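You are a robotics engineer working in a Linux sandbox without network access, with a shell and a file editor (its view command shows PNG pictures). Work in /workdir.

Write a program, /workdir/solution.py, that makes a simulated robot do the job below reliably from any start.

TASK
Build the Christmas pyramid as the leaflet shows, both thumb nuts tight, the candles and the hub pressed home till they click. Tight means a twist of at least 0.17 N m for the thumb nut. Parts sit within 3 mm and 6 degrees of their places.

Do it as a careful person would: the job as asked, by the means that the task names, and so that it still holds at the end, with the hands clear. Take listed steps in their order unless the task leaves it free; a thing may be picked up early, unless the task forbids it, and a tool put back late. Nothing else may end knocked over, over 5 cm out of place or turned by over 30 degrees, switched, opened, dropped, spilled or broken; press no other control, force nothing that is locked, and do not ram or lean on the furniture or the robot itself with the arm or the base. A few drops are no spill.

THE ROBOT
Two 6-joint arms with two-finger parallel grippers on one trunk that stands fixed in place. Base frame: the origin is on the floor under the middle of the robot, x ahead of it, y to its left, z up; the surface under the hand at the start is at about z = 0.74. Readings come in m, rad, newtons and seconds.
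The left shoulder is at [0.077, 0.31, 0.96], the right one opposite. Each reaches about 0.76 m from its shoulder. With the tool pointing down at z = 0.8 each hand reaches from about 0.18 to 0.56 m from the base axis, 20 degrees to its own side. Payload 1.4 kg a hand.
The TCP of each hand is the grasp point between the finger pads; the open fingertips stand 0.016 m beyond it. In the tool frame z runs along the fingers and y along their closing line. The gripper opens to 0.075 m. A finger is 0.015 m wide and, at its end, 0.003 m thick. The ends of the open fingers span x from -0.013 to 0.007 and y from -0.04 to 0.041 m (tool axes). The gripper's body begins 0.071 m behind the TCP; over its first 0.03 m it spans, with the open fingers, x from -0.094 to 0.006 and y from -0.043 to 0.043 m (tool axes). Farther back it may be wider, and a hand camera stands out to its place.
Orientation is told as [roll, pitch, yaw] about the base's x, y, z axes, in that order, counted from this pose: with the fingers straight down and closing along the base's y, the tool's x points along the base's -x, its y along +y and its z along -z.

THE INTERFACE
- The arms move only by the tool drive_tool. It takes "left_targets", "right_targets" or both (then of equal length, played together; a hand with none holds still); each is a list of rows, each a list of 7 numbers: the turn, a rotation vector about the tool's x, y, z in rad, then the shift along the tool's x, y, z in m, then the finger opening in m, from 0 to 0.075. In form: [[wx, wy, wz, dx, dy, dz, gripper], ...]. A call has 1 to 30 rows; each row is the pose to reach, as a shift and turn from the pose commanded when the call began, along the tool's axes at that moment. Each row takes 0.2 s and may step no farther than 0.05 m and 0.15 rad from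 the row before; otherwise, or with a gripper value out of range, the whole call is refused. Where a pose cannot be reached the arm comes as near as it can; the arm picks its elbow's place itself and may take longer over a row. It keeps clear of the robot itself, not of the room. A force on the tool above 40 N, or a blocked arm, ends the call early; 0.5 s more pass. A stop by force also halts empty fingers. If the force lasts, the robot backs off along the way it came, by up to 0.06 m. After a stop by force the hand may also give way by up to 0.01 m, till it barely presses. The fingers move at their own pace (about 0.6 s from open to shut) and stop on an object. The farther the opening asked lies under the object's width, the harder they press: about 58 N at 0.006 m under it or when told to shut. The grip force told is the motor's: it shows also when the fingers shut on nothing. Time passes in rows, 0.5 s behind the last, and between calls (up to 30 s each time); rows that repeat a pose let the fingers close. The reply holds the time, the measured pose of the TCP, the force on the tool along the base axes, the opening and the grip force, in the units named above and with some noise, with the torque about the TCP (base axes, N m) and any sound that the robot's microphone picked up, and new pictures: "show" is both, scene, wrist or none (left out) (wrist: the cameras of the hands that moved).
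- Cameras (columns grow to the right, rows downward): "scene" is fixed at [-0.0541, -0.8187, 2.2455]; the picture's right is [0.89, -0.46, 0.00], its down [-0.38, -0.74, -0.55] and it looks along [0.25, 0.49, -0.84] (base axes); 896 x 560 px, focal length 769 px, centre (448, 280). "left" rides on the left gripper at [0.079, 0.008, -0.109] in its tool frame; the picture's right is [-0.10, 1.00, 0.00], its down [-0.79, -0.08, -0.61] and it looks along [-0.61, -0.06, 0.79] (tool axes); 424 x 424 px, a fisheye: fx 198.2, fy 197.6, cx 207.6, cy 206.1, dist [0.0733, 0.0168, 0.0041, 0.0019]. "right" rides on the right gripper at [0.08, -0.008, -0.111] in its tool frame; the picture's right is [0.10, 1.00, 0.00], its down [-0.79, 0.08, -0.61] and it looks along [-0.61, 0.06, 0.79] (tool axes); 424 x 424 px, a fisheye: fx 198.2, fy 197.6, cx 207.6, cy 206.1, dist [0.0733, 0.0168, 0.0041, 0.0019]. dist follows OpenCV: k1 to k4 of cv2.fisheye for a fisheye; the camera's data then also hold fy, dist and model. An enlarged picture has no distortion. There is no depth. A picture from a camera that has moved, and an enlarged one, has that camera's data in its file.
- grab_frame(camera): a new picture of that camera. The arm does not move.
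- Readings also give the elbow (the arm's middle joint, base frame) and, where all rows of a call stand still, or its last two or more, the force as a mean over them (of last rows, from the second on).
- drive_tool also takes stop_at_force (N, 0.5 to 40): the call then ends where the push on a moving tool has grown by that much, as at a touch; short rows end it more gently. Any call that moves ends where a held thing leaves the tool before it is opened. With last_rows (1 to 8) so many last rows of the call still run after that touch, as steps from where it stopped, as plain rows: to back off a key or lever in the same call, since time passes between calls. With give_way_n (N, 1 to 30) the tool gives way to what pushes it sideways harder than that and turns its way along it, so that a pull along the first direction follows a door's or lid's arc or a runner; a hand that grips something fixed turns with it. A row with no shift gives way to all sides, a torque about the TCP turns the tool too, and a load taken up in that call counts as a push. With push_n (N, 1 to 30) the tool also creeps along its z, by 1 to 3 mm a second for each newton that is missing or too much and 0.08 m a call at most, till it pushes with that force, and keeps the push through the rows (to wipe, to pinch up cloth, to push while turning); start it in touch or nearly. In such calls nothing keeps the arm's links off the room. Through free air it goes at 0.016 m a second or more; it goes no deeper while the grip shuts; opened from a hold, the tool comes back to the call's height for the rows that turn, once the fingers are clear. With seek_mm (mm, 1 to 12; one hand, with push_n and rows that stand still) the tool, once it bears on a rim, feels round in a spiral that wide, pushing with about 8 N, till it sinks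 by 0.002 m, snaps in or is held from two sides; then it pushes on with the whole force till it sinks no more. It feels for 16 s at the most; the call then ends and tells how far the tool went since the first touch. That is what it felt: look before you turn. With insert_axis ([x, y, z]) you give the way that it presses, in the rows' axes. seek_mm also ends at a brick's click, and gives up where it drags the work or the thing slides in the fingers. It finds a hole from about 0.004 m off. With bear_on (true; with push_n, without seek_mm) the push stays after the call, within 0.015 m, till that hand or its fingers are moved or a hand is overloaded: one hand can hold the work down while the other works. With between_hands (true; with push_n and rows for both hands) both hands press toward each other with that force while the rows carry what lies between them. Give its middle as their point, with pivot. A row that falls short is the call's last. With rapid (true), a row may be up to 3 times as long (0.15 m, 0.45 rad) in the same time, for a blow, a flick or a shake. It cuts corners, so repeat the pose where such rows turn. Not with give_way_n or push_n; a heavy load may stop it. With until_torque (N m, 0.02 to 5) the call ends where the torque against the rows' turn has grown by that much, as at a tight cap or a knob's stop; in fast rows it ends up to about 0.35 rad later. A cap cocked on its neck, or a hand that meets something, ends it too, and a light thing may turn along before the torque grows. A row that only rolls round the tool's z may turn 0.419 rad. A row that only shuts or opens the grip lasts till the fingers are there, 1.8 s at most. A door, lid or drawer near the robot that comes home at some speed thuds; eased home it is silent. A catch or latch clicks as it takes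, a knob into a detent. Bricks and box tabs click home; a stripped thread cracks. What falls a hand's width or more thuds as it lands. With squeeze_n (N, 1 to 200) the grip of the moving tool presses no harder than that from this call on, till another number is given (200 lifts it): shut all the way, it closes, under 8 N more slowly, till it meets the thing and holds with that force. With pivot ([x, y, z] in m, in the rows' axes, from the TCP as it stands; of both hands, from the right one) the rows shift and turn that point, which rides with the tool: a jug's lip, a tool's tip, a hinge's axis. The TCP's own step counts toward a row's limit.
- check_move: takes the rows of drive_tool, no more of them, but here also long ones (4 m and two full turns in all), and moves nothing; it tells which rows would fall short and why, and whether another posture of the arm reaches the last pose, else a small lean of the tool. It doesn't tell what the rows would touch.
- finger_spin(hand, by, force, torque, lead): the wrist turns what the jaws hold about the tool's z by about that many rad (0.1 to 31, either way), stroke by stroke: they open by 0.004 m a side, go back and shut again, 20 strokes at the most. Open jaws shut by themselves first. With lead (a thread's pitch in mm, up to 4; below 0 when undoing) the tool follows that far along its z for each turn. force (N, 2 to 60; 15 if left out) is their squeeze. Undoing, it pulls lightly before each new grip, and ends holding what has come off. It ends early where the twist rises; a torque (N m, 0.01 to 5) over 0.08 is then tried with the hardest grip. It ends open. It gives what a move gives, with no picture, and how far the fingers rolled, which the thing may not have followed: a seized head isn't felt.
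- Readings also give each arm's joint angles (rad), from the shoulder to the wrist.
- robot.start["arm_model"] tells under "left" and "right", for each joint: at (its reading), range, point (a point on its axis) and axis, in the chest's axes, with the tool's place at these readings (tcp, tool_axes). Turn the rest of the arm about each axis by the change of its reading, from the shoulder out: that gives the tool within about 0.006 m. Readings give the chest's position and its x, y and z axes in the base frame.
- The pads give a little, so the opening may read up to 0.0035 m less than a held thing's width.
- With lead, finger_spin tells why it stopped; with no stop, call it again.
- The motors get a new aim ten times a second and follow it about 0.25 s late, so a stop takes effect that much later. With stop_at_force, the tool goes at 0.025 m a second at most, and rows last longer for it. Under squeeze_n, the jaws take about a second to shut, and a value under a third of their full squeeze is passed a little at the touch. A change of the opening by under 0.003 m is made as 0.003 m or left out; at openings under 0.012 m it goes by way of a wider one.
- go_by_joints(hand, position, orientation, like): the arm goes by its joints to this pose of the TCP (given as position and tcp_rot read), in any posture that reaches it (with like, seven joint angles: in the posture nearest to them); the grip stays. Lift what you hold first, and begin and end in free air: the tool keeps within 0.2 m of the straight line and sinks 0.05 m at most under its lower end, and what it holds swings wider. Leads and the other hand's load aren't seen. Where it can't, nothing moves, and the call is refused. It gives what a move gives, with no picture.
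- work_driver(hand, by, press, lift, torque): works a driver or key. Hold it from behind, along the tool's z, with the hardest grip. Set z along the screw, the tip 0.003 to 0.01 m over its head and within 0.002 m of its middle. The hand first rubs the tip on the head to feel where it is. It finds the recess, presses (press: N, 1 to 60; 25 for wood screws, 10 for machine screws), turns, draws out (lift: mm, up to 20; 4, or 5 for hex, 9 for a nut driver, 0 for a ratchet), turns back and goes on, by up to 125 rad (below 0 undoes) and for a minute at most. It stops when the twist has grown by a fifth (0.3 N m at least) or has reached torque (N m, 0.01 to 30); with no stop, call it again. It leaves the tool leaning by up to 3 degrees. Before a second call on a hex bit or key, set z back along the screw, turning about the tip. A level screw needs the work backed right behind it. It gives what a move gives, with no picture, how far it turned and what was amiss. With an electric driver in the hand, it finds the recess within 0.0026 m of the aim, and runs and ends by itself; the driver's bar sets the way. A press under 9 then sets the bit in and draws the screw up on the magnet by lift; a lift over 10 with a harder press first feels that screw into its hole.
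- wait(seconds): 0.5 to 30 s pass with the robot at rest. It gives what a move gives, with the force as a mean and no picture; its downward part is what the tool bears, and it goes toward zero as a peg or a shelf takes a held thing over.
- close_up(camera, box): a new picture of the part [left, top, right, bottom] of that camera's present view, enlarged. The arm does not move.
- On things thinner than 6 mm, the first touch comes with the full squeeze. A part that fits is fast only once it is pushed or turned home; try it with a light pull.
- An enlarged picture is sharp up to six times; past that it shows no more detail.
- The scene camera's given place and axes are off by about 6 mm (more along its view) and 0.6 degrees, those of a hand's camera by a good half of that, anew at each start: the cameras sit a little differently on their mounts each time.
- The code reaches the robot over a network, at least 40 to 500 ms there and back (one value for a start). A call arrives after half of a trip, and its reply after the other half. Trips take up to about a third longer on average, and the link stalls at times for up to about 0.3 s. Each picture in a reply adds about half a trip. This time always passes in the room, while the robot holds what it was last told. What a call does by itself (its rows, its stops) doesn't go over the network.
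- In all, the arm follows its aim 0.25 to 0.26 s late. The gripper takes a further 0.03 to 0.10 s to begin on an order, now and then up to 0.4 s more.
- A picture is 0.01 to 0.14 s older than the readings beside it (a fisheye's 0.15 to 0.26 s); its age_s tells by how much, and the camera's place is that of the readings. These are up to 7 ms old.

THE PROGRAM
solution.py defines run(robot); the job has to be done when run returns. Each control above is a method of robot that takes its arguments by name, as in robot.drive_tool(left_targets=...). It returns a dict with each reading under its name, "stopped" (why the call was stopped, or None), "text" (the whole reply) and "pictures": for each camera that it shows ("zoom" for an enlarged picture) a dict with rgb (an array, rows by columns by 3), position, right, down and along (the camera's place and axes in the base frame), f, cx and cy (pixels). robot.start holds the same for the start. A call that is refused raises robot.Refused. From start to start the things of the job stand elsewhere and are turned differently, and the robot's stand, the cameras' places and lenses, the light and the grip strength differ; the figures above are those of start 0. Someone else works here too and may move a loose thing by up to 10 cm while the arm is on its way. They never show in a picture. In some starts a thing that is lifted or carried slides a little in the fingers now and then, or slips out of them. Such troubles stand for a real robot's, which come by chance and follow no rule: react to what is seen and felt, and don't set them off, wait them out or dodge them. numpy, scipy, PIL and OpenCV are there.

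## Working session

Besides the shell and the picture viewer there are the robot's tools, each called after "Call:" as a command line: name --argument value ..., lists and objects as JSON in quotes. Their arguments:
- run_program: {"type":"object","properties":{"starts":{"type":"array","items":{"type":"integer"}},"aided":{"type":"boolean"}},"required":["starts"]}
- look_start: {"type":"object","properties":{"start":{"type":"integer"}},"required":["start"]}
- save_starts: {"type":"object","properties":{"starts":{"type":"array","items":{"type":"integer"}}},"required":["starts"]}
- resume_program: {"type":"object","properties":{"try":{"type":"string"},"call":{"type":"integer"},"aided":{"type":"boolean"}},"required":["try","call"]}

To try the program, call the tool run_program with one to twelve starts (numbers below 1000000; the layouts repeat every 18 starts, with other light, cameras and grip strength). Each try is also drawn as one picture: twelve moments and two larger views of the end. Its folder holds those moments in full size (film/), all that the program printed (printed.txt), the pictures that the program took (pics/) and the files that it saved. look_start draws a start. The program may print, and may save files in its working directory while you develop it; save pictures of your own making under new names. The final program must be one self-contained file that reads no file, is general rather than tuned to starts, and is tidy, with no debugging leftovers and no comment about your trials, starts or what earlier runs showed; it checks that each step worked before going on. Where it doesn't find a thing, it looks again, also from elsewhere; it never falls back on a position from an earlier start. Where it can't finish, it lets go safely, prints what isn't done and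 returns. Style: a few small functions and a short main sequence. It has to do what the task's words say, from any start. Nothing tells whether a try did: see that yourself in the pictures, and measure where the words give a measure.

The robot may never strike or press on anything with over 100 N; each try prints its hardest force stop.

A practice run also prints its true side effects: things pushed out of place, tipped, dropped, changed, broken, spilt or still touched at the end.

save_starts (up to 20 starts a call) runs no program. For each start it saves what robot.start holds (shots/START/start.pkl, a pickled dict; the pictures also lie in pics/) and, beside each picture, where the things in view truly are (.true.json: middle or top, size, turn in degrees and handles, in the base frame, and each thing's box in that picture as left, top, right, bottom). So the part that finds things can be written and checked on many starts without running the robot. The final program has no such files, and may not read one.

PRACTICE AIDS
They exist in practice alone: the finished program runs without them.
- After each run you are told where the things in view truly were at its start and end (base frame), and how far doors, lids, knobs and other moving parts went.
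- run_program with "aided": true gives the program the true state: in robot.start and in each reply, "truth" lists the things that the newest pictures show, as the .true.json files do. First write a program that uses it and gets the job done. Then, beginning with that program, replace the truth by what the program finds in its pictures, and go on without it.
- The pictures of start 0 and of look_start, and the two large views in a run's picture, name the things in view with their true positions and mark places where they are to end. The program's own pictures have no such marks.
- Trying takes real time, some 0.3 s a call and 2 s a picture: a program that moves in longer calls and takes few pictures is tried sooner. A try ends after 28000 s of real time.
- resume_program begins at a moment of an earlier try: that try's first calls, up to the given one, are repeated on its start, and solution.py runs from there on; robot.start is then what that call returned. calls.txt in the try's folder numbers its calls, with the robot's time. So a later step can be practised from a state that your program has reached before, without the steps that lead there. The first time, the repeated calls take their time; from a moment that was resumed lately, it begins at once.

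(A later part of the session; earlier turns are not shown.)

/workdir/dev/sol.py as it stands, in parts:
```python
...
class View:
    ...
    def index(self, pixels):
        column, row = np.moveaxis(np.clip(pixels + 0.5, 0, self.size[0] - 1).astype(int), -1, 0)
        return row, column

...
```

View /tmp/m.png

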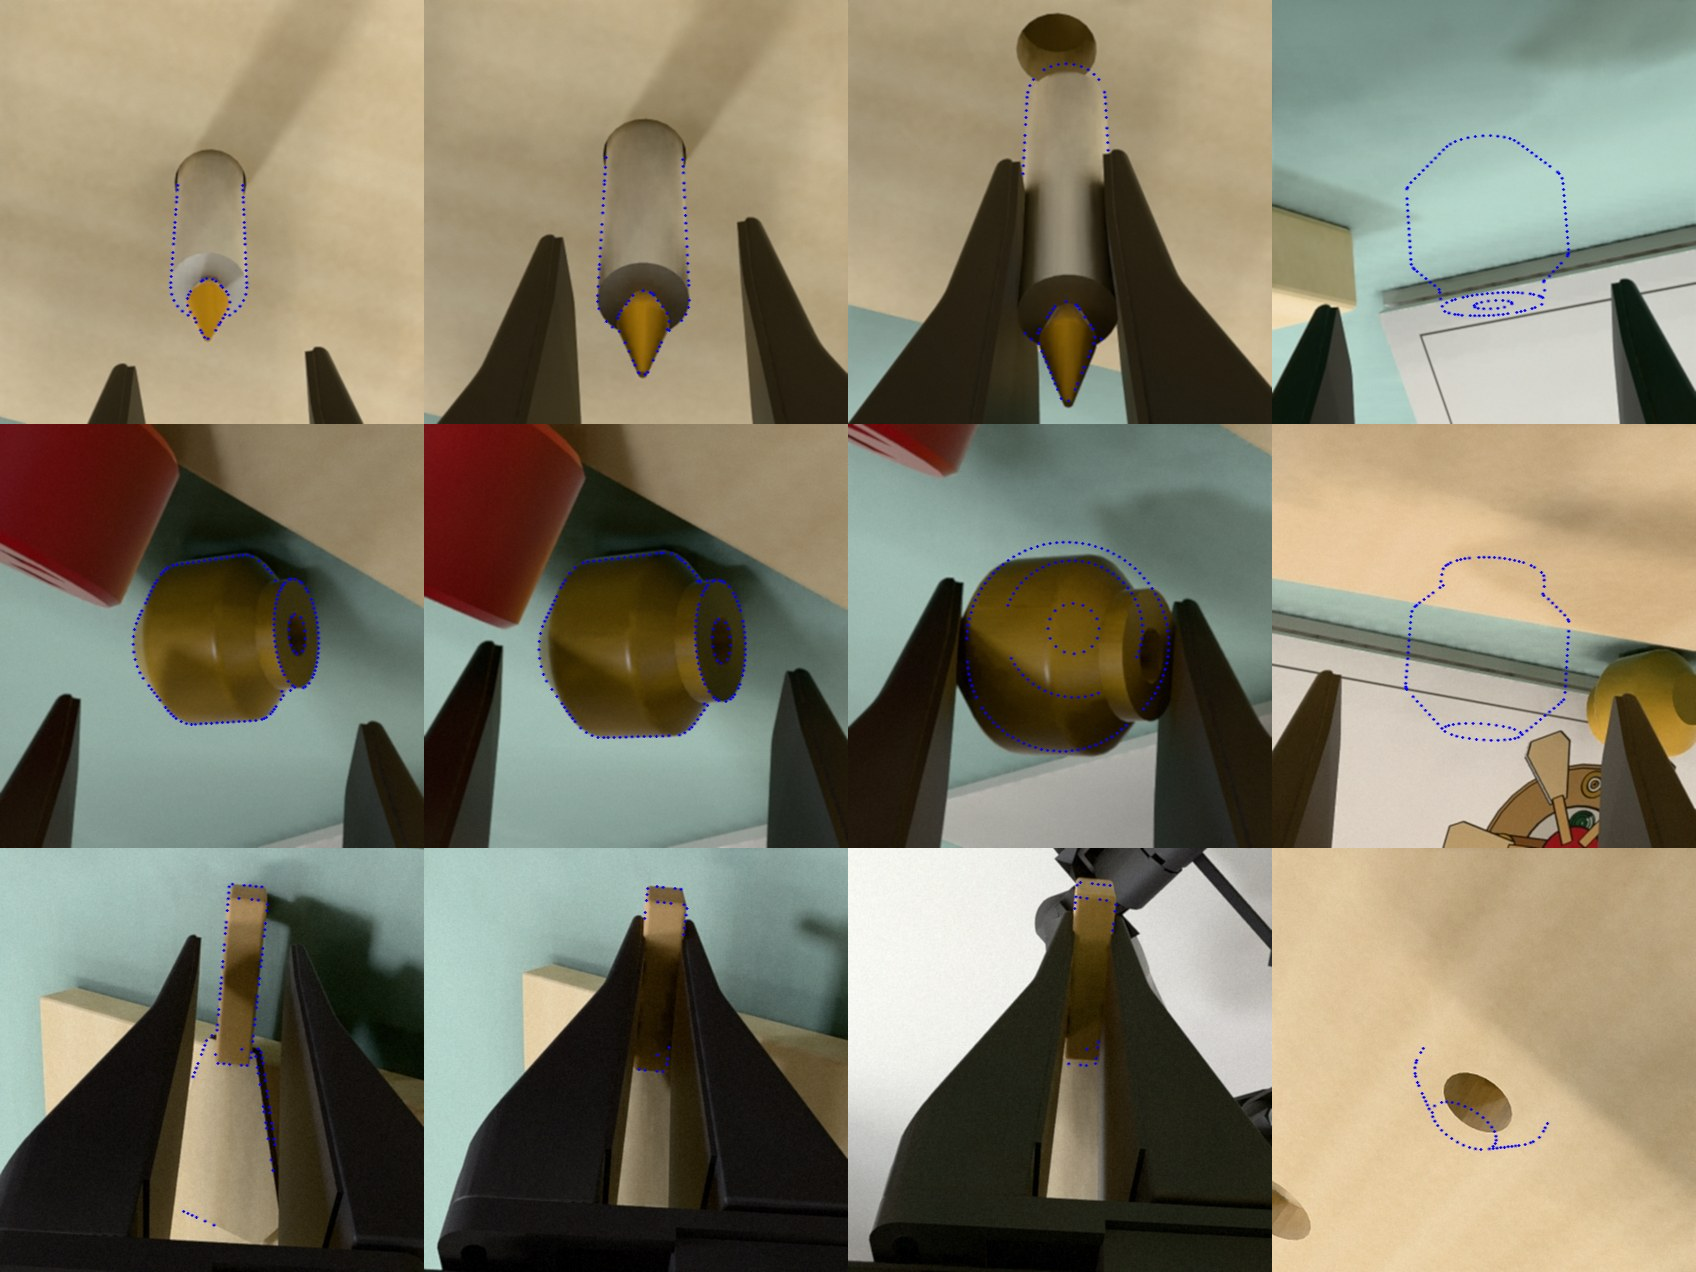

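```bash
cd /workdir; cd runs; grep TIGHT 036_*/dev.log; cat /workdir/dev/devtools.py
```

```text
036_start76/dev.log:679 TIGHT 0.69 0.09 41.60000000000013
036_start76/dev.log:1012 TIGHT 0.34 0.11 41.60000000000013
036_start77/dev.log:622 TIGHT 0.51 0.11 41.860000000000134
036_start77/dev.log:918 TIGHT 0.47 0.09 41.60000000000013
036_start78/dev.log:1097 TIGHT 0.58 0.1 41.860000000000134
036_start78/dev.log:1452 TIGHT 0.47 0.09 41.60000000000013
036_start81/dev.log:674 TIGHT 0.62 0.11 42.12000000000014
036_start81/dev.log:1014 TIGHT 0.36 0.08 41.73000000000013
036_start82/dev.log:814 TIGHT 0.41 0.11 41.99000000000014
036_start82/dev.log:1202 TIGHT 0.48 0.09 41.60000000000013
036_start83/dev.log:861 TIGHT 0.56 0.1 41.860000000000134
036_start84/dev.log:878 TIGHT 0.53 0.11 41.73000000000013
036_start84/dev.log:1213 TIGHT 0.37 0.09 38.61000000000007
036_start85/dev.log:618 TIGHT 0.4 0.1 41.860000000000134
036_start85/dev.log:1036 TIGHT 0.4 0.11 41.860000000000134
036_start86/dev.log:616 TIGHT 0.4 0.1 41.860000000000134
036_start86/dev.log:967 TIGHT 0.36 0.1 41.60000000000013
036_start87/dev.log:647 TIGHT 0.36 0.1 41.860000000000134
036_start87/dev.log:950 TIGHT 0.41 0.09 41.60000000000013
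036_start88/dev.log:879 TIGHT 0.62 0.11 41.860000000000134
036_start88/dev.log:1234 TIGHT 0.37 0.1 41.47000000000013
036_start89/dev.log:689 TIGHT 0.34 0.11 41.73000000000013
036_start89/dev.log:1100 TIGHT 0.42 0.09 41.60000000000013


# ======== dev tools
import pickle,time,json
np.set_printoptions(precision=2,suppress=True,linewidth=170)
KIND={'pyramid base':'base','turntable':'turntable','column':'column','battery candle':'candle','cross bar':'bar','thumb nut':'nut','vane hub':'hub','vane':'vane'}
def dev_truth(s):
    T={}
    for c in['scene','left','right']:
        for t in json.load(open(f'/workdir/shots/{s%18}/pics/000_{c}.true.json'))['things']: T[(t['name'],tuple(t['centre']))]=t
    return list(T.values())
def dev_poses(s):
    T=dev_truth(s);out=[]
    for t in T:
        if t['tilt']==0 and t['name'] in KIND:
            k=KIND[t['name']];R=rotation(Z*radians(t['yaw']+30*(k=='turntable')+90*(k=='base')));P=frame(R,t['centre']-R@SHAPES[k].middle)
            if k=='vane': P[2,3]=.756
            out.append((k,P))
    col=sorted([t for t in T if t['name']=='column'],key=lambda t:t['centre'][0]);R=rotation(Z*radians(col[0]['yaw']+90))
    out.append(('board',frame(R,np.r_[col[0]['centre'][:2],.74]-R@[.042,-.06,0])))
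    V=[t for t in T if t['name']=='vane'];yaws=[t['yaw'] for t in V];y=max(yaws,key=yaws.count);R=rotation(Z*radians(y+90))
    P=np.array([t['centre'] for t in V if t['yaw']==y])@R;out.append(('board',frame(R,R@np.array([P[:,0].max()-.030,P[:,1].min()+.051,.74]))))
    return out
def dev_draw(view,solids,shown=None,z=1):
    im=cv2.resize(view.rgb,None,fx=z,fy=z,interpolation=cv2.INTER_CUBIC).copy()
    for sh,p in (solids if shown is None else shown):
        for u in Outline(view,sh,p,solids).pixels: cv2.circle(im,tuple(int(v) for v in np.round(((u+.5)*z-.5)*16)),13,(0,0,255),-1,cv2.LINE_AA,4)
    return im[...,::-1]
def dev_fmt(p):
    t=twist_of(p);return '(%.1f %.1f %.1f mm | %.1f %.1f %.1f deg)'%(*t[3:]*1000,*degrees(t[:3]))
DEV=dict(t=0,n=0,fits=[],f=None,call=0)
def dev_log(*a):
    if DEV['f'] is None: DEV['f']=open('dev.log','w')
    print('%.0f'%DEV['t'],*a,file=DEV['f'],flush=True)
def dev_call(arm,poses,options,r):
    DEV['t']=r['t'];P=tool_pose(r[arm.name+'_position'],*r[arm.name+'_tcp_rot'])
    extra=[l for l in r['text'].split('\n') if not l.startswith(('t:','left_','right_','chest','left joints','right joints'))]
    DEV.get('quiet') or dev_log('  drive',arm.name[0],len(poses),{k:(np.round(v,2).tolist()) for k,v in options.items()} or '','at',P[:3,3]*1000,'aim-at',(poses[-1]-P)[:3,3]*1000,'F',r[arm.name+'_force'],'w %.1f'%(r[arm.name+'_gripper_width']*1000),r[arm.name+'_gripper_force'],*(['OTHER',np.array(r[o+'_position'])*1000,r[o+'_force']] if DEV.get('both') and (o:='left' if arm.name=='right' else 'right') else []),r['stopped'] or '',*extra)
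def dev_fit(w,f):
    if f.count:
        cam=f.outline.view.camera
        old=f.part.pose,cam.pose;w.belief.step(f.before,f.change);now=f.part.pose,cam.pose;w.belief.step(f.before,0*f.change)
        d=inv(inv(old[1])@old[0])@inv(now[1])@now[0]
        DEV['fits'].append('%s %.2f/%d s%.1f d%.1f/%.1f'%(f.part.kind[:4],f.share,f.count,f.surprise,norm(d[:3,3])*1000,degrees(norm(rotvec(d)))))
def dev_views(w,view,parts,found):
    S=w.solids(view);DEV['n']+=1
    cv2.imwrite('v%03d.jpg'%DEV['n'],dev_draw(view,S,[p.solid for p in parts]),[1,88]);dev_log('see v%03d'%DEV['n'],' | '.join(DEV['fits']));DEV['fits']=[]
    with open('views.pkl','ab') as f:
        pickle.dump(dict(n=DEV['n'],png=cv2.imencode('.png',view.rgb)[1],focal=view.focal,centre=view.centre,bend=view.bend,white=view.white,cam=view.camera.pose,
            parts=[(p.kind,p.pose,p in found) for p in w.known()],hands=[(a.side,a.pose,[g.pose for g in a.fingers]) for a in w.arms]),f)
def dev_start(): return int(os.getcwd().split('start')[-1].split('_')[0])
def dev_seed(w,s):
    for k,P in dev_poses(s):
        p=[p for p in w.all(k) if not p.known][0];p.known=True
        p.put(P,spread((.02,.02,1) if k in('board','base') else (.7,.7,1),(1,1,.1 if k in('board','base') else .5)))
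class Counter:
    def __init__(s,robot): s.robot=robot;s.start=robot.start;s.Refused=robot.Refused
    def __getattr__(s,k):
        if k.startswith('__'): raise AttributeError(k)
        f=getattr(s.robot,k)
        def g(**a):
            r=f(**a);DEV['call']+=1
            if 'truth' in r and r['truth']: DEV['truth']=r['truth']
            return r
        return g
def dev_save(w,tag=''):
    import copy
    rb=w.robot;w.robot=w.left.robot=w.right.robot=None
    sh=[(p,p.shape) for p in w.parts]
    for p,_ in sh: p.shape=None
    def enc(o): return (type(o).__name__,id(o))
    import io
    class P(pickle.Pickler):
        def reducer_override(s,o):
            if isinstance(o,type) and globals().get(o.__name__) is o and o.__module__==__name__: return (eval,("__import__('builtins').DEVG[%r]"%o.__name__,))
            return NotImplemented
    P(open('w%04d.pkl'%DEV['call'],'wb')).dump((w,DEV['call'],DEV['n']))
    for p,s in sh: p.shape=s
    w.robot=w.left.robot=w.right.robot=rb;dev_log('SAVED call',DEV['call'],tag)
def dev_load(path,robot):
    import builtins;builtins.DEVG=globals()
    w,DEV['call'],DEV['n']=pickle.load(open(path,'rb'))
    for p in w.parts: p.shape=SHAPES[p.kind]
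    w.robot=w.left.robot=w.right.robot=robot;w.left.twin,w.right.twin=w.right,w.left;
    if not hasattr(w,'spot'):
        w.spot=w.table;w.spot.local=w.base.pose
        for a in w.arms: a.mishaps=[]
        for p in w.parts: p.fast=p.fitted and (p.kind in CLICKING or p.kind=='nut' and not p.slack)
    return w
```

```bash
cd /workdir/runs; sed -n 880,1216p 036_start84/dev.log | grep " TW \|TIGHT\|PECK\|LEFT\|JUDGE" | cut -c1-110 | tail -62; echo; grep -B16 TIGHT 036_start76/dev.log | grep "TW\|TIGHT" | cut -c1-100
```

```text
873 TW 1 41.2 0.22 0.11 [ -4.36  16.83 -15.46  17.71  -0.61 -35.52]
874 TW 1 41.3 0.26 0.15 [ -0.82  12.5   -9.59  11.28  -0.23 -37.49]
875 TW 1 41.5 0.20 0.09 [  3.1    5.73   1.62   4.4    5.5  -38.42]
876 TW 1 41.6 0.24 0.13 [  7.52   8.43  -2.65   9.55   3.37 -45.08]
878 TW 1 41.7 0.57 0.46 [ 10.05  12.99  -9.78  25.12   2.54 -71.45]
878 TIGHT 0.53 0.11 41.73000000000013
934 PECK nut 0.0 [-0.84 -0.67 -6.85]
938 JUDGE nut (0.7 0.6 -0.3 mm | 0.0 0.2 -0.2 deg) True
938 LEFT nut True False
972 TW 6 0.8 0.10 0.01 [ -1.06  12.24 -12.67   5.03  10.68  10.  ]
974 TW 6 1.6 0.09 0.00 [-1.72  8.25 -8.4  -1.01  8.65  9.31]
976 TW 6 2.3 0.07 -0.01 [ -2.49 -13.18   2.93  -3.12  10.69  10.04]
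978 TW 6 3.1 0.11 0.02 [ -4.54 -14.68   5.76  -9.67  10.87  15.49]
980 TW 6 3.9 0.06 -0.02 [  0.36 -14.18   5.19  -8.33   7.61  17.47]
982 TW 2 4.2 0.07 -0.01 [  8.22 -13.04   2.39  -5.13  11.27  17.64]
997 TW 6 4.9 0.11 0.03 [ -2.97  16.8  -16.77   4.77  10.25  13.86]
999 TW 6 5.7 0.10 0.01 [ -1.95  11.03 -10.76  -1.9   10.88   8.71]
1002 TW 6 6.5 0.09 0.00 [-2.37 -9.16  4.23 -4.4  11.13 14.79]
1004 TW 6 7.3 0.10 0.01 [ -1.85 -18.93  15.33 -17.68  12.96  16.82]
1006 TW 6 8.1 0.11 0.01 [-2.53 -8.82 -1.35 -4.4   7.6  16.5 ]
1007 TW 2 8.3 0.09 0.00 [  7.82 -12.53   5.04  -6.67  11.21  12.48]
1022 TW 6 9.1 0.08 -0.01 [ -4.85  12.2  -10.06  -3.18  -4.13   5.89]
1024 TW 6 9.9 0.06 -0.03 [-4.18  9.67 -8.3  -5.66  1.45  9.7 ]
1026 TW 6 10.7 0.07 -0.02 [ -0.4  -18.6   12.43 -12.01  13.3    9.51]
1028 TW 6 11.4 0.07 -0.02 [ -0.39 -14.69   4.63  -7.64  15.99  12.53]
1030 TW 6 12.2 0.09 0.00 [ -4.21 -12.51   1.69  -4.23  11.75  13.7 ]
1032 TW 2 12.5 0.09 0.00 [  4.25 -22.22  15.9  -10.11  10.8   15.94]
1047 TW 6 13.3 0.11 0.02 [-4.24  8.42 -9.52  0.85 12.06 11.21]
1049 TW 6 14.0 0.08 -0.01 [ -4.46   9.85 -13.43   3.24  12.89  12.72]
1051 TW 6 14.8 0.12 0.03 [ -2.85 -19.37   8.5   -6.27  12.98  14.84]
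1053 TW 6 15.6 0.12 0.03 [ -0.01 -18.62   6.13  -6.66  13.25  12.19]
1055 TW 6 16.4 0.06 -0.03 [ -3.   -24.3   17.75 -19.1    9.16  14.16]
1056 TW 2 16.6 0.09 0.00 [  3.72 -23.67  20.2  -20.3    6.88  14.24]
1072 TW 6 17.4 0.08 -0.01 [ -5.87  14.47 -14.04   2.08   9.89   6.78]
1074 TW 6 18.2 0.12 0.03 [-2.83  8.5  -7.65 -1.42  9.34  7.91]
1076 TW 6 19.0 0.06 -0.03 [ -2.89 -18.83  12.   -11.01   9.03  14.86]
1078 TW 6 19.8 0.10 0.01 [ -3.3  -14.82   4.55 -14.33  10.69  12.97]
1081 TW 6 20.5 0.11 0.02 [ -1.88 -19.92  14.21 -16.14   7.53  13.58]
1082 TW 2 20.8 0.13 0.04 [  5.2  -16.95   8.94 -10.11   6.97  10.71]

671 TW 1 41.0 0.29 0.20 [-14.08 -19.11   0.93 -20.42  22.91  36.04]
672 TW 1 41.1 0.20 0.11 [-13.5  -15.34  -4.2  -14.51  24.03  37.56]
673 TW 1 41.2 0.33 0.24 [-12.85 -17.01  -1.52 -16.12  22.64  41.16]
676 TW 1 41.3 0.28 0.19 [-10.51 -17.64   3.64 -20.47  23.11  37.46]
677 TW 1 41.5 0.36 0.27 [-10.06 -18.46   6.28 -23.58  23.89  37.83]
679 TW 1 41.6 0.79 0.70 [-12.6  -14.73  -2.95 -19.07  26.83  88.32]
679 TIGHT 0.69 0.09 41.60000000000013
1006 TW 1 41.0 0.22 0.11 [ 10.16  -9.48  15.86   3.49  14.55 -23.47]
1007 TW 1 41.1 0.25 0.14 [  9.92 -12.59  16.83  11.56  11.07 -25.51]
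1008 TW 1 41.2 0.19 0.08 [ 10.46  -8.95  10.08   0.54  11.47 -28.08]
1009 TW 1 41.3 0.24 0.13 [  8.62 -10.68  12.85  17.     9.67 -29.83]
1010 TW 1 41.5 0.33 0.22 [  6.91  -7.27   6.95   4.49   6.32 -25.52]
1012 TW 1 41.6 0.47 0.36 [  3.46 -11.26  10.74  26.08  -0.75 -36.6 ]
1012 TIGHT 0.34 0.11 41.60000000000013
```

```bash
cd /workdir/runs; awk '$1>=1082 && $1<=1214' 036_start84/dev.log | grep " TW \|TIGHT\|see" | cut -c1-150 | tail -52
```

```text
1082 TW 2 20.8 0.13 0.04 [  5.2  -16.95   8.94 -10.11   6.97  10.71]
1091 see v119 base 0.85/27 s1.0 d1.1/0.4 | turn 0.80/199 s2.1 d0.7/1.5 | colu 0.70/46 s7.4 d1.8/1.6 | colu 0.80/61 s3.0 d0.7/0.2 | bar 0.82/95 s2.7 d0
1097 TW 6 21.6 0.08 -0.01 [ -3.82  14.77 -13.89   4.32   7.07   7.55]
1099 TW 6 22.4 0.06 -0.03 [-4.3   7.6  -5.12 -6.03  6.45  8.38]
1101 TW 6 23.1 0.11 0.02 [ -2.88 -21.47  16.15 -14.23   9.55  15.33]
1103 TW 6 23.9 0.10 0.01 [ -5.29 -17.9   10.27 -13.39   8.82   9.42]
1105 TW 6 24.7 0.13 0.04 [ -3.84 -16.98   8.36 -10.87   4.07  11.  ]
1107 TW 2 25.0 0.10 0.01 [  6.84 -21.98  16.25 -14.35   9.14  21.18]
1116 see v120 base 0.82/35 s1.5 d1.5/0.2 | turn 0.81/197 s1.3 d0.1/0.9 | MOVED1 | colu 0.71/47 s0.8 d2.5/2.3 | colu 0.81/57 s0.7 d0.8/0.4 | bar 0.80/9
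1122 TW 6 25.7 0.08 -0.01 [-4.37 10.93 -6.78 -0.47  7.27  7.5 ]
1124 TW 6 26.5 0.13 0.04 [-3.53 10.4  -9.01 -2.3   3.12  6.78]
1126 TW 6 27.3 0.08 -0.01 [ -4.74 -17.57  11.88 -14.03   0.86  11.59]
1128 TW 6 28.1 0.11 0.02 [ -2.72 -16.21   9.28 -19.55   5.15  16.14]
1130 TW 6 28.9 0.08 -0.01 [  0.62 -18.69  14.1  -19.57   6.97  19.98]
1132 TW 2 29.1 -0.02 -0.11 [  6.09 -16.68  12.2  -19.7    7.93  17.15]
1141 see v121 base 0.75/30 s1.7 d1.8/1.6 | MOVED1 | turn 0.81/208 s0.4 d0.2/4.8 | colu 0.69/47 s1.0 d2.2/1.8 | colu 0.82/60 s1.3 d0.3/0.2 | bar 0.83/9
1147 TW 6 29.9 0.09 0.00 [ -3.11  13.33 -10.56   2.69   4.61   9.34]
1149 TW 6 30.7 0.08 -0.01 [-2.69 10.53 -7.97 -5.96 -0.56  8.83]
1151 TW 6 31.5 0.11 0.02 [ -2.2  -17.17  13.92 -15.75  10.05  12.35]
1154 TW 6 32.2 0.08 -0.01 [ -2.14 -16.37  10.93 -17.14   8.55  14.4 ]
1156 TW 6 33.0 0.06 -0.03 [ -1.56 -20.15  16.12 -21.78   6.65  13.99]
1157 TW 2 33.3 0.07 -0.02 [  7.37 -22.22  21.02 -22.86   8.1   16.13]
1166 see v122 base 0.82/29 s1.4 d1.6/1.4 | turn 0.81/198 s2.3 d0.2/2.0 | colu 0.71/47 s1.8 d0.6/0.7 | colu 0.82/56 s1.4 d0.3/0.2 | bar 0.82/96 s2.1 d0
1172 TW 6 34.1 0.13 0.04 [ -1.93  13.43 -13.65   2.21   9.02  12.24]
1174 TW 6 34.8 0.09 0.00 [ -1.3   12.57 -15.97   4.87   9.38  10.24]
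1176 TW 6 35.6 0.10 0.01 [ -2.88 -22.19  21.29 -22.14   7.02  12.18]
1179 TW 6 36.4 0.09 0.00 [ -3.12 -26.7   23.05 -21.03   2.85  15.95]
1180 TW 1 36.5 0.14 0.05 [ -1.04 -17.82   7.87 -10.72  13.09  11.52]
1181 TW 1 36.7 0.11 0.02 [ -0.55 -21.5   14.34 -14.58  11.2   13.02]
1182 TW 1 36.8 0.09 0.00 [ -0.49 -21.3   14.43 -14.87  11.29  14.07]
1183 TW 1 36.9 0.12 0.03 [ -0.44 -20.59  12.9  -12.71  11.69  18.9 ]
1184 TW 1 37.1 0.07 -0.02 [  1.83 -22.3   15.83 -15.47  10.    17.49]
1185 TW 1 37.2 0.12 0.03 [  2.79 -23.71  18.94 -17.92   9.67  14.39]
1186 TW 1 37.3 0.06 -0.03 [  4.14 -23.68  18.58 -18.01   9.37  13.42]
1187 TW 1 37.4 0.11 0.02 [  2.65 -22.5   17.72 -18.79   9.4    7.43]
1197 see v123 base 0.77/28 s1.7 d2.1/1.8 | turn 0.80/211 s3.2 d0.2/2.8 | colu 0.69/46 s1.8 d0.5/0.4 | colu 0.79/59 s1.1 d0.2/0.2 | bar 0.83/93 s2.0 d0
1202 TW 1 37.6 0.07 -0.02 [  6.47  12.69 -10.41   4.58   1.4   18.41]
1203 TW 1 37.7 0.09 0.00 [ 4.11  9.49 -5.1  -1.38  5.86 15.05]
1204 TW 1 37.8 0.16 0.07 [ 2.66 11.01 -6.98 -0.71  6.23 15.6 ]
1205 TW 1 38.0 0.17 0.08 [-4.43  8.72 -4.81 -2.2   9.52 17.77]
1206 TW 1 38.1 0.17 0.08 [-8.98  9.68 -4.74 -5.31 10.62 27.21]
1207 TW 1 38.2 0.31 0.22 [-11.96  12.29  -9.49 -11.75  12.24  30.22]
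1208 TW 1 38.4 0.34 0.25 [-15.69  11.73  -8.57  -5.68  13.38  34.99]
1210 TW 1 38.5 0.41 0.32 [-19.53  12.18  -8.82 -16.75  13.07  38.65]
1213 TW 1 38.6 0.44 0.35 [-24.18  12.13  -7.91 -12.54  16.84  48.51]
1213 TIGHT 0.37 0.09 38.61000000000007
```

```bash
cd /workdir/runs; grep -il "crack" 03[3-6]_*/dev.log; cat > /tmp/tw.py <<'E'
import glob,re,numpy as np,cv2,sys
seqs=[]
for f in sorted(glob.glob('/workdir/runs/%s_*/dev.log'%sys.argv[1])):
    cur=[];arm='?'
    for l in open(f):
        w=l.split()
        if len(w)>2 and w[1]=='drive': arm=w[2]
        if len(w)>4 and w[1]=='TW':
            lead=[float(x) for x in l[l.index('[')+1:l.index(']')].split()]
            cur.append((float(w[3]),float(w[4]),lead[0],lead[5]))
        if len(w)>1 and w[1]=='TIGHT':
            seqs.append((f.split('/')[-2],arm,np.array(cur),float(w[2])));cur=[]
im=np.full((900,1500,3),255,'u1')
for k,(n,arm,a,t) in enumerate(seqs):
    fr=np.median(a[a[:,0]<35,1]) if (a[:,0]<35).any() else .09
    m=[np.mean(a[(a[:,0]>=lo)&(a[:,0]<lo+.9),1])-fr if ((a[:,0]>=lo)&(a[:,0]<lo+.9)).any() else np.nan for lo in (36.8,37.7,38.6,39.5,40.4)]
    print(n,arm,'%.2f'%fr,np.round(m,2),'end %.1f %.2f'%(a[-1,0],t-fr))
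    pts=np.c_[(a[:,0]-35)*190+50,800-(a[:,1]-fr)*1000].astype(int)
    cv2.polylines(im,[pts],False,(0,0,255) if arm=='r' else (255,0,0),1,cv2.LINE_AA)
for y in np.arange(0,.8,.1): cv2.line(im,(0,int(800-y*1000)),(1500,int(800-y*1000)),(0,0,0));cv2.putText(im,'%.1f'%y,(0,int(800-y*1000)),0,.6,(0,0,0))
for x in range(35,43): cv2.putText(im,str(x),((x-35)*190+40,880),0,.6,(0,0,0))
cv2.imwrite('/tmp/m.png',im)
E
python3 /tmp/tw.py '03[3-6]'
```

```text
033_start36 l 0.09 [0.   0.04 0.06 0.08 0.11] end 41.6 0.36
033_start36 r 0.10 [-0.01  0.13  0.06  0.12  0.13] end 41.6 0.57
033_start37 r 0.08 [0.01 0.01 0.06 0.1  0.16] end 41.9 0.60
033_start37 l 0.09 [0.01 0.06 0.07 0.09 0.14] end 41.6 0.34
033_start38 r 0.10 [-0.01  0.01  0.05  0.11  0.1 ] end 41.9 0.51
033_start38 l 0.09 [0.02 0.06 0.08 0.07 0.16] end 41.5 0.40
033_start39 r 0.08 [0.   0.03 0.06 0.09 0.16] end 41.9 0.31
033_start39 l 0.11 [-0.01  0.02  0.06  0.09  0.12] end 41.5 0.38
033_start42 r 0.08 [0.01 0.04 0.06 0.12 0.11] end 41.6 0.35
033_start42 l 0.09 [-0.03  0.05  0.04  0.08  0.13] end 41.6 0.46
033_start43 l 0.07 [0.02 0.04 0.08 0.11 0.12] end 42.0 0.34
033_start43 r 0.09 [-0.02  0.09  0.04  0.08  0.11] end 41.6 0.24
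033_start44 l 0.08 [0.01 0.06 0.06 0.1  0.13] end 41.5 0.31
033_start44 r 0.10 [0.01 0.16 0.08 0.09 0.15] end 41.3 0.46
033_start45 r 0.10 [0.02 0.03 0.03 0.1  0.15] end 41.5 0.38
033_start45 l 0.07 [0.01 0.08 0.07 0.08 0.13] end 41.7 0.40
033_start49 r 0.09 [-0.01  0.01  0.03  0.09  0.15] end 42.0 0.44
033_start49 l 0.07 [0.01 0.09 0.07 0.12 0.13] end 41.6 0.26
033_start50 l 0.09 [-0.    0.02  0.07  0.09  0.15] end 41.7 0.52
033_start50 r 0.08 [-0.    0.19   nan   nan   nan] end 38.5 0.27
033_start52 r 0.10 [-0.    0.02  0.04  0.09  0.12] end 41.7 0.50
033_start52 l 0.10 [-0.01  0.05  0.04  0.06  0.08] end 41.6 0.57
033_start53 r 0.11 [-0.01  0.01  0.04  0.09  0.15] end 41.6 0.47
033_start53 l 0.09 [-0.    0.08  0.05  0.07  0.14] end 41.6 0.37
035_start62 l 0.08 [0.02 0.07 0.09 0.1  0.16] end 41.6 0.42
035_start62 r 0.11 [-0.01  0.12   nan   nan   nan] end 38.5 0.22
035_start67 r 0.08 [-0.    0.03  0.06  0.09  0.12] end 41.7 0.33
035_start67 l 0.08 [0.01 0.07 0.08 0.1  0.14] end 41.9 0.44
036_start76 r 0.08 [0.   0.04 0.06 0.09 0.16] end 41.6 0.61
036_start76 l 0.09 [0.01 0.08 0.12 0.08 0.12] end 41.6 0.25
036_start77 r 0.09 [0.01 0.05 0.07 0.12 0.13] end 41.9 0.42
036_start77 l 0.08 [-0.01  0.05  0.07  0.1   0.13] end 41.6 0.39
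036_start78 r 0.08 [0.02 0.07 0.07 0.09 0.12] end 41.9 0.50
036_start78 l 0.09 [-0.01  0.03  0.05  0.08  0.12] end 41.6 0.38
036_start81 r 0.10 [0.02 0.04 0.06 0.1  0.16] end 42.1 0.52
036_start81 l 0.07 [-0.01  0.08  0.05  0.1   0.13] end 41.7 0.29
036_start82 r 0.09 [0.02 0.04 0.08 0.1  0.11] end 42.0 0.32
036_start82 l 0.07 [0.   0.07 0.08 0.08 0.15] end 41.6 0.41
036_start83 r 0.08 [-0.02  0.04  0.06  0.11  0.1 ] end 41.9 0.48
036_start84 l 0.08 [0.03 0.05 0.06 0.06 0.12] end 41.7 0.45
036_start84 r 0.09 [0.   0.15 0.35  nan  nan] end 38.6 0.28
036_start85 r 0.08 [0.   0.02 0.05 0.05 0.15] end 41.9 0.32
036_start85 l 0.08 [-0.01  0.08  0.08  0.06  0.15] end 41.9 0.32
036_start86 r 0.08 [0.01 0.03 0.09 0.09 0.1 ] end 41.9 0.32
036_start86 l 0.08 [0.01 0.09 0.04 0.11 0.15] end 41.6 0.28
036_start87 r 0.08 [0.01 0.04 0.05 0.1  0.17] end 41.9 0.28
036_start87 l 0.07 [0.01 0.06 0.08 0.13 0.17] end 41.6 0.34
036_start88 r 0.10 [-0.    0.04  0.05  0.1   0.17] end 41.9 0.52
036_start88 l 0.09 [0.01 0.05 0.05 0.1  0.11] end 41.5 0.28
036_start89 r 0.10 [0.01 0.03 0.05 0.09 0.13] end 41.7 0.24
036_start89 l 0.08 [0.01 0.06 0.12 0.1  0.14] end 41.6 0.34
```

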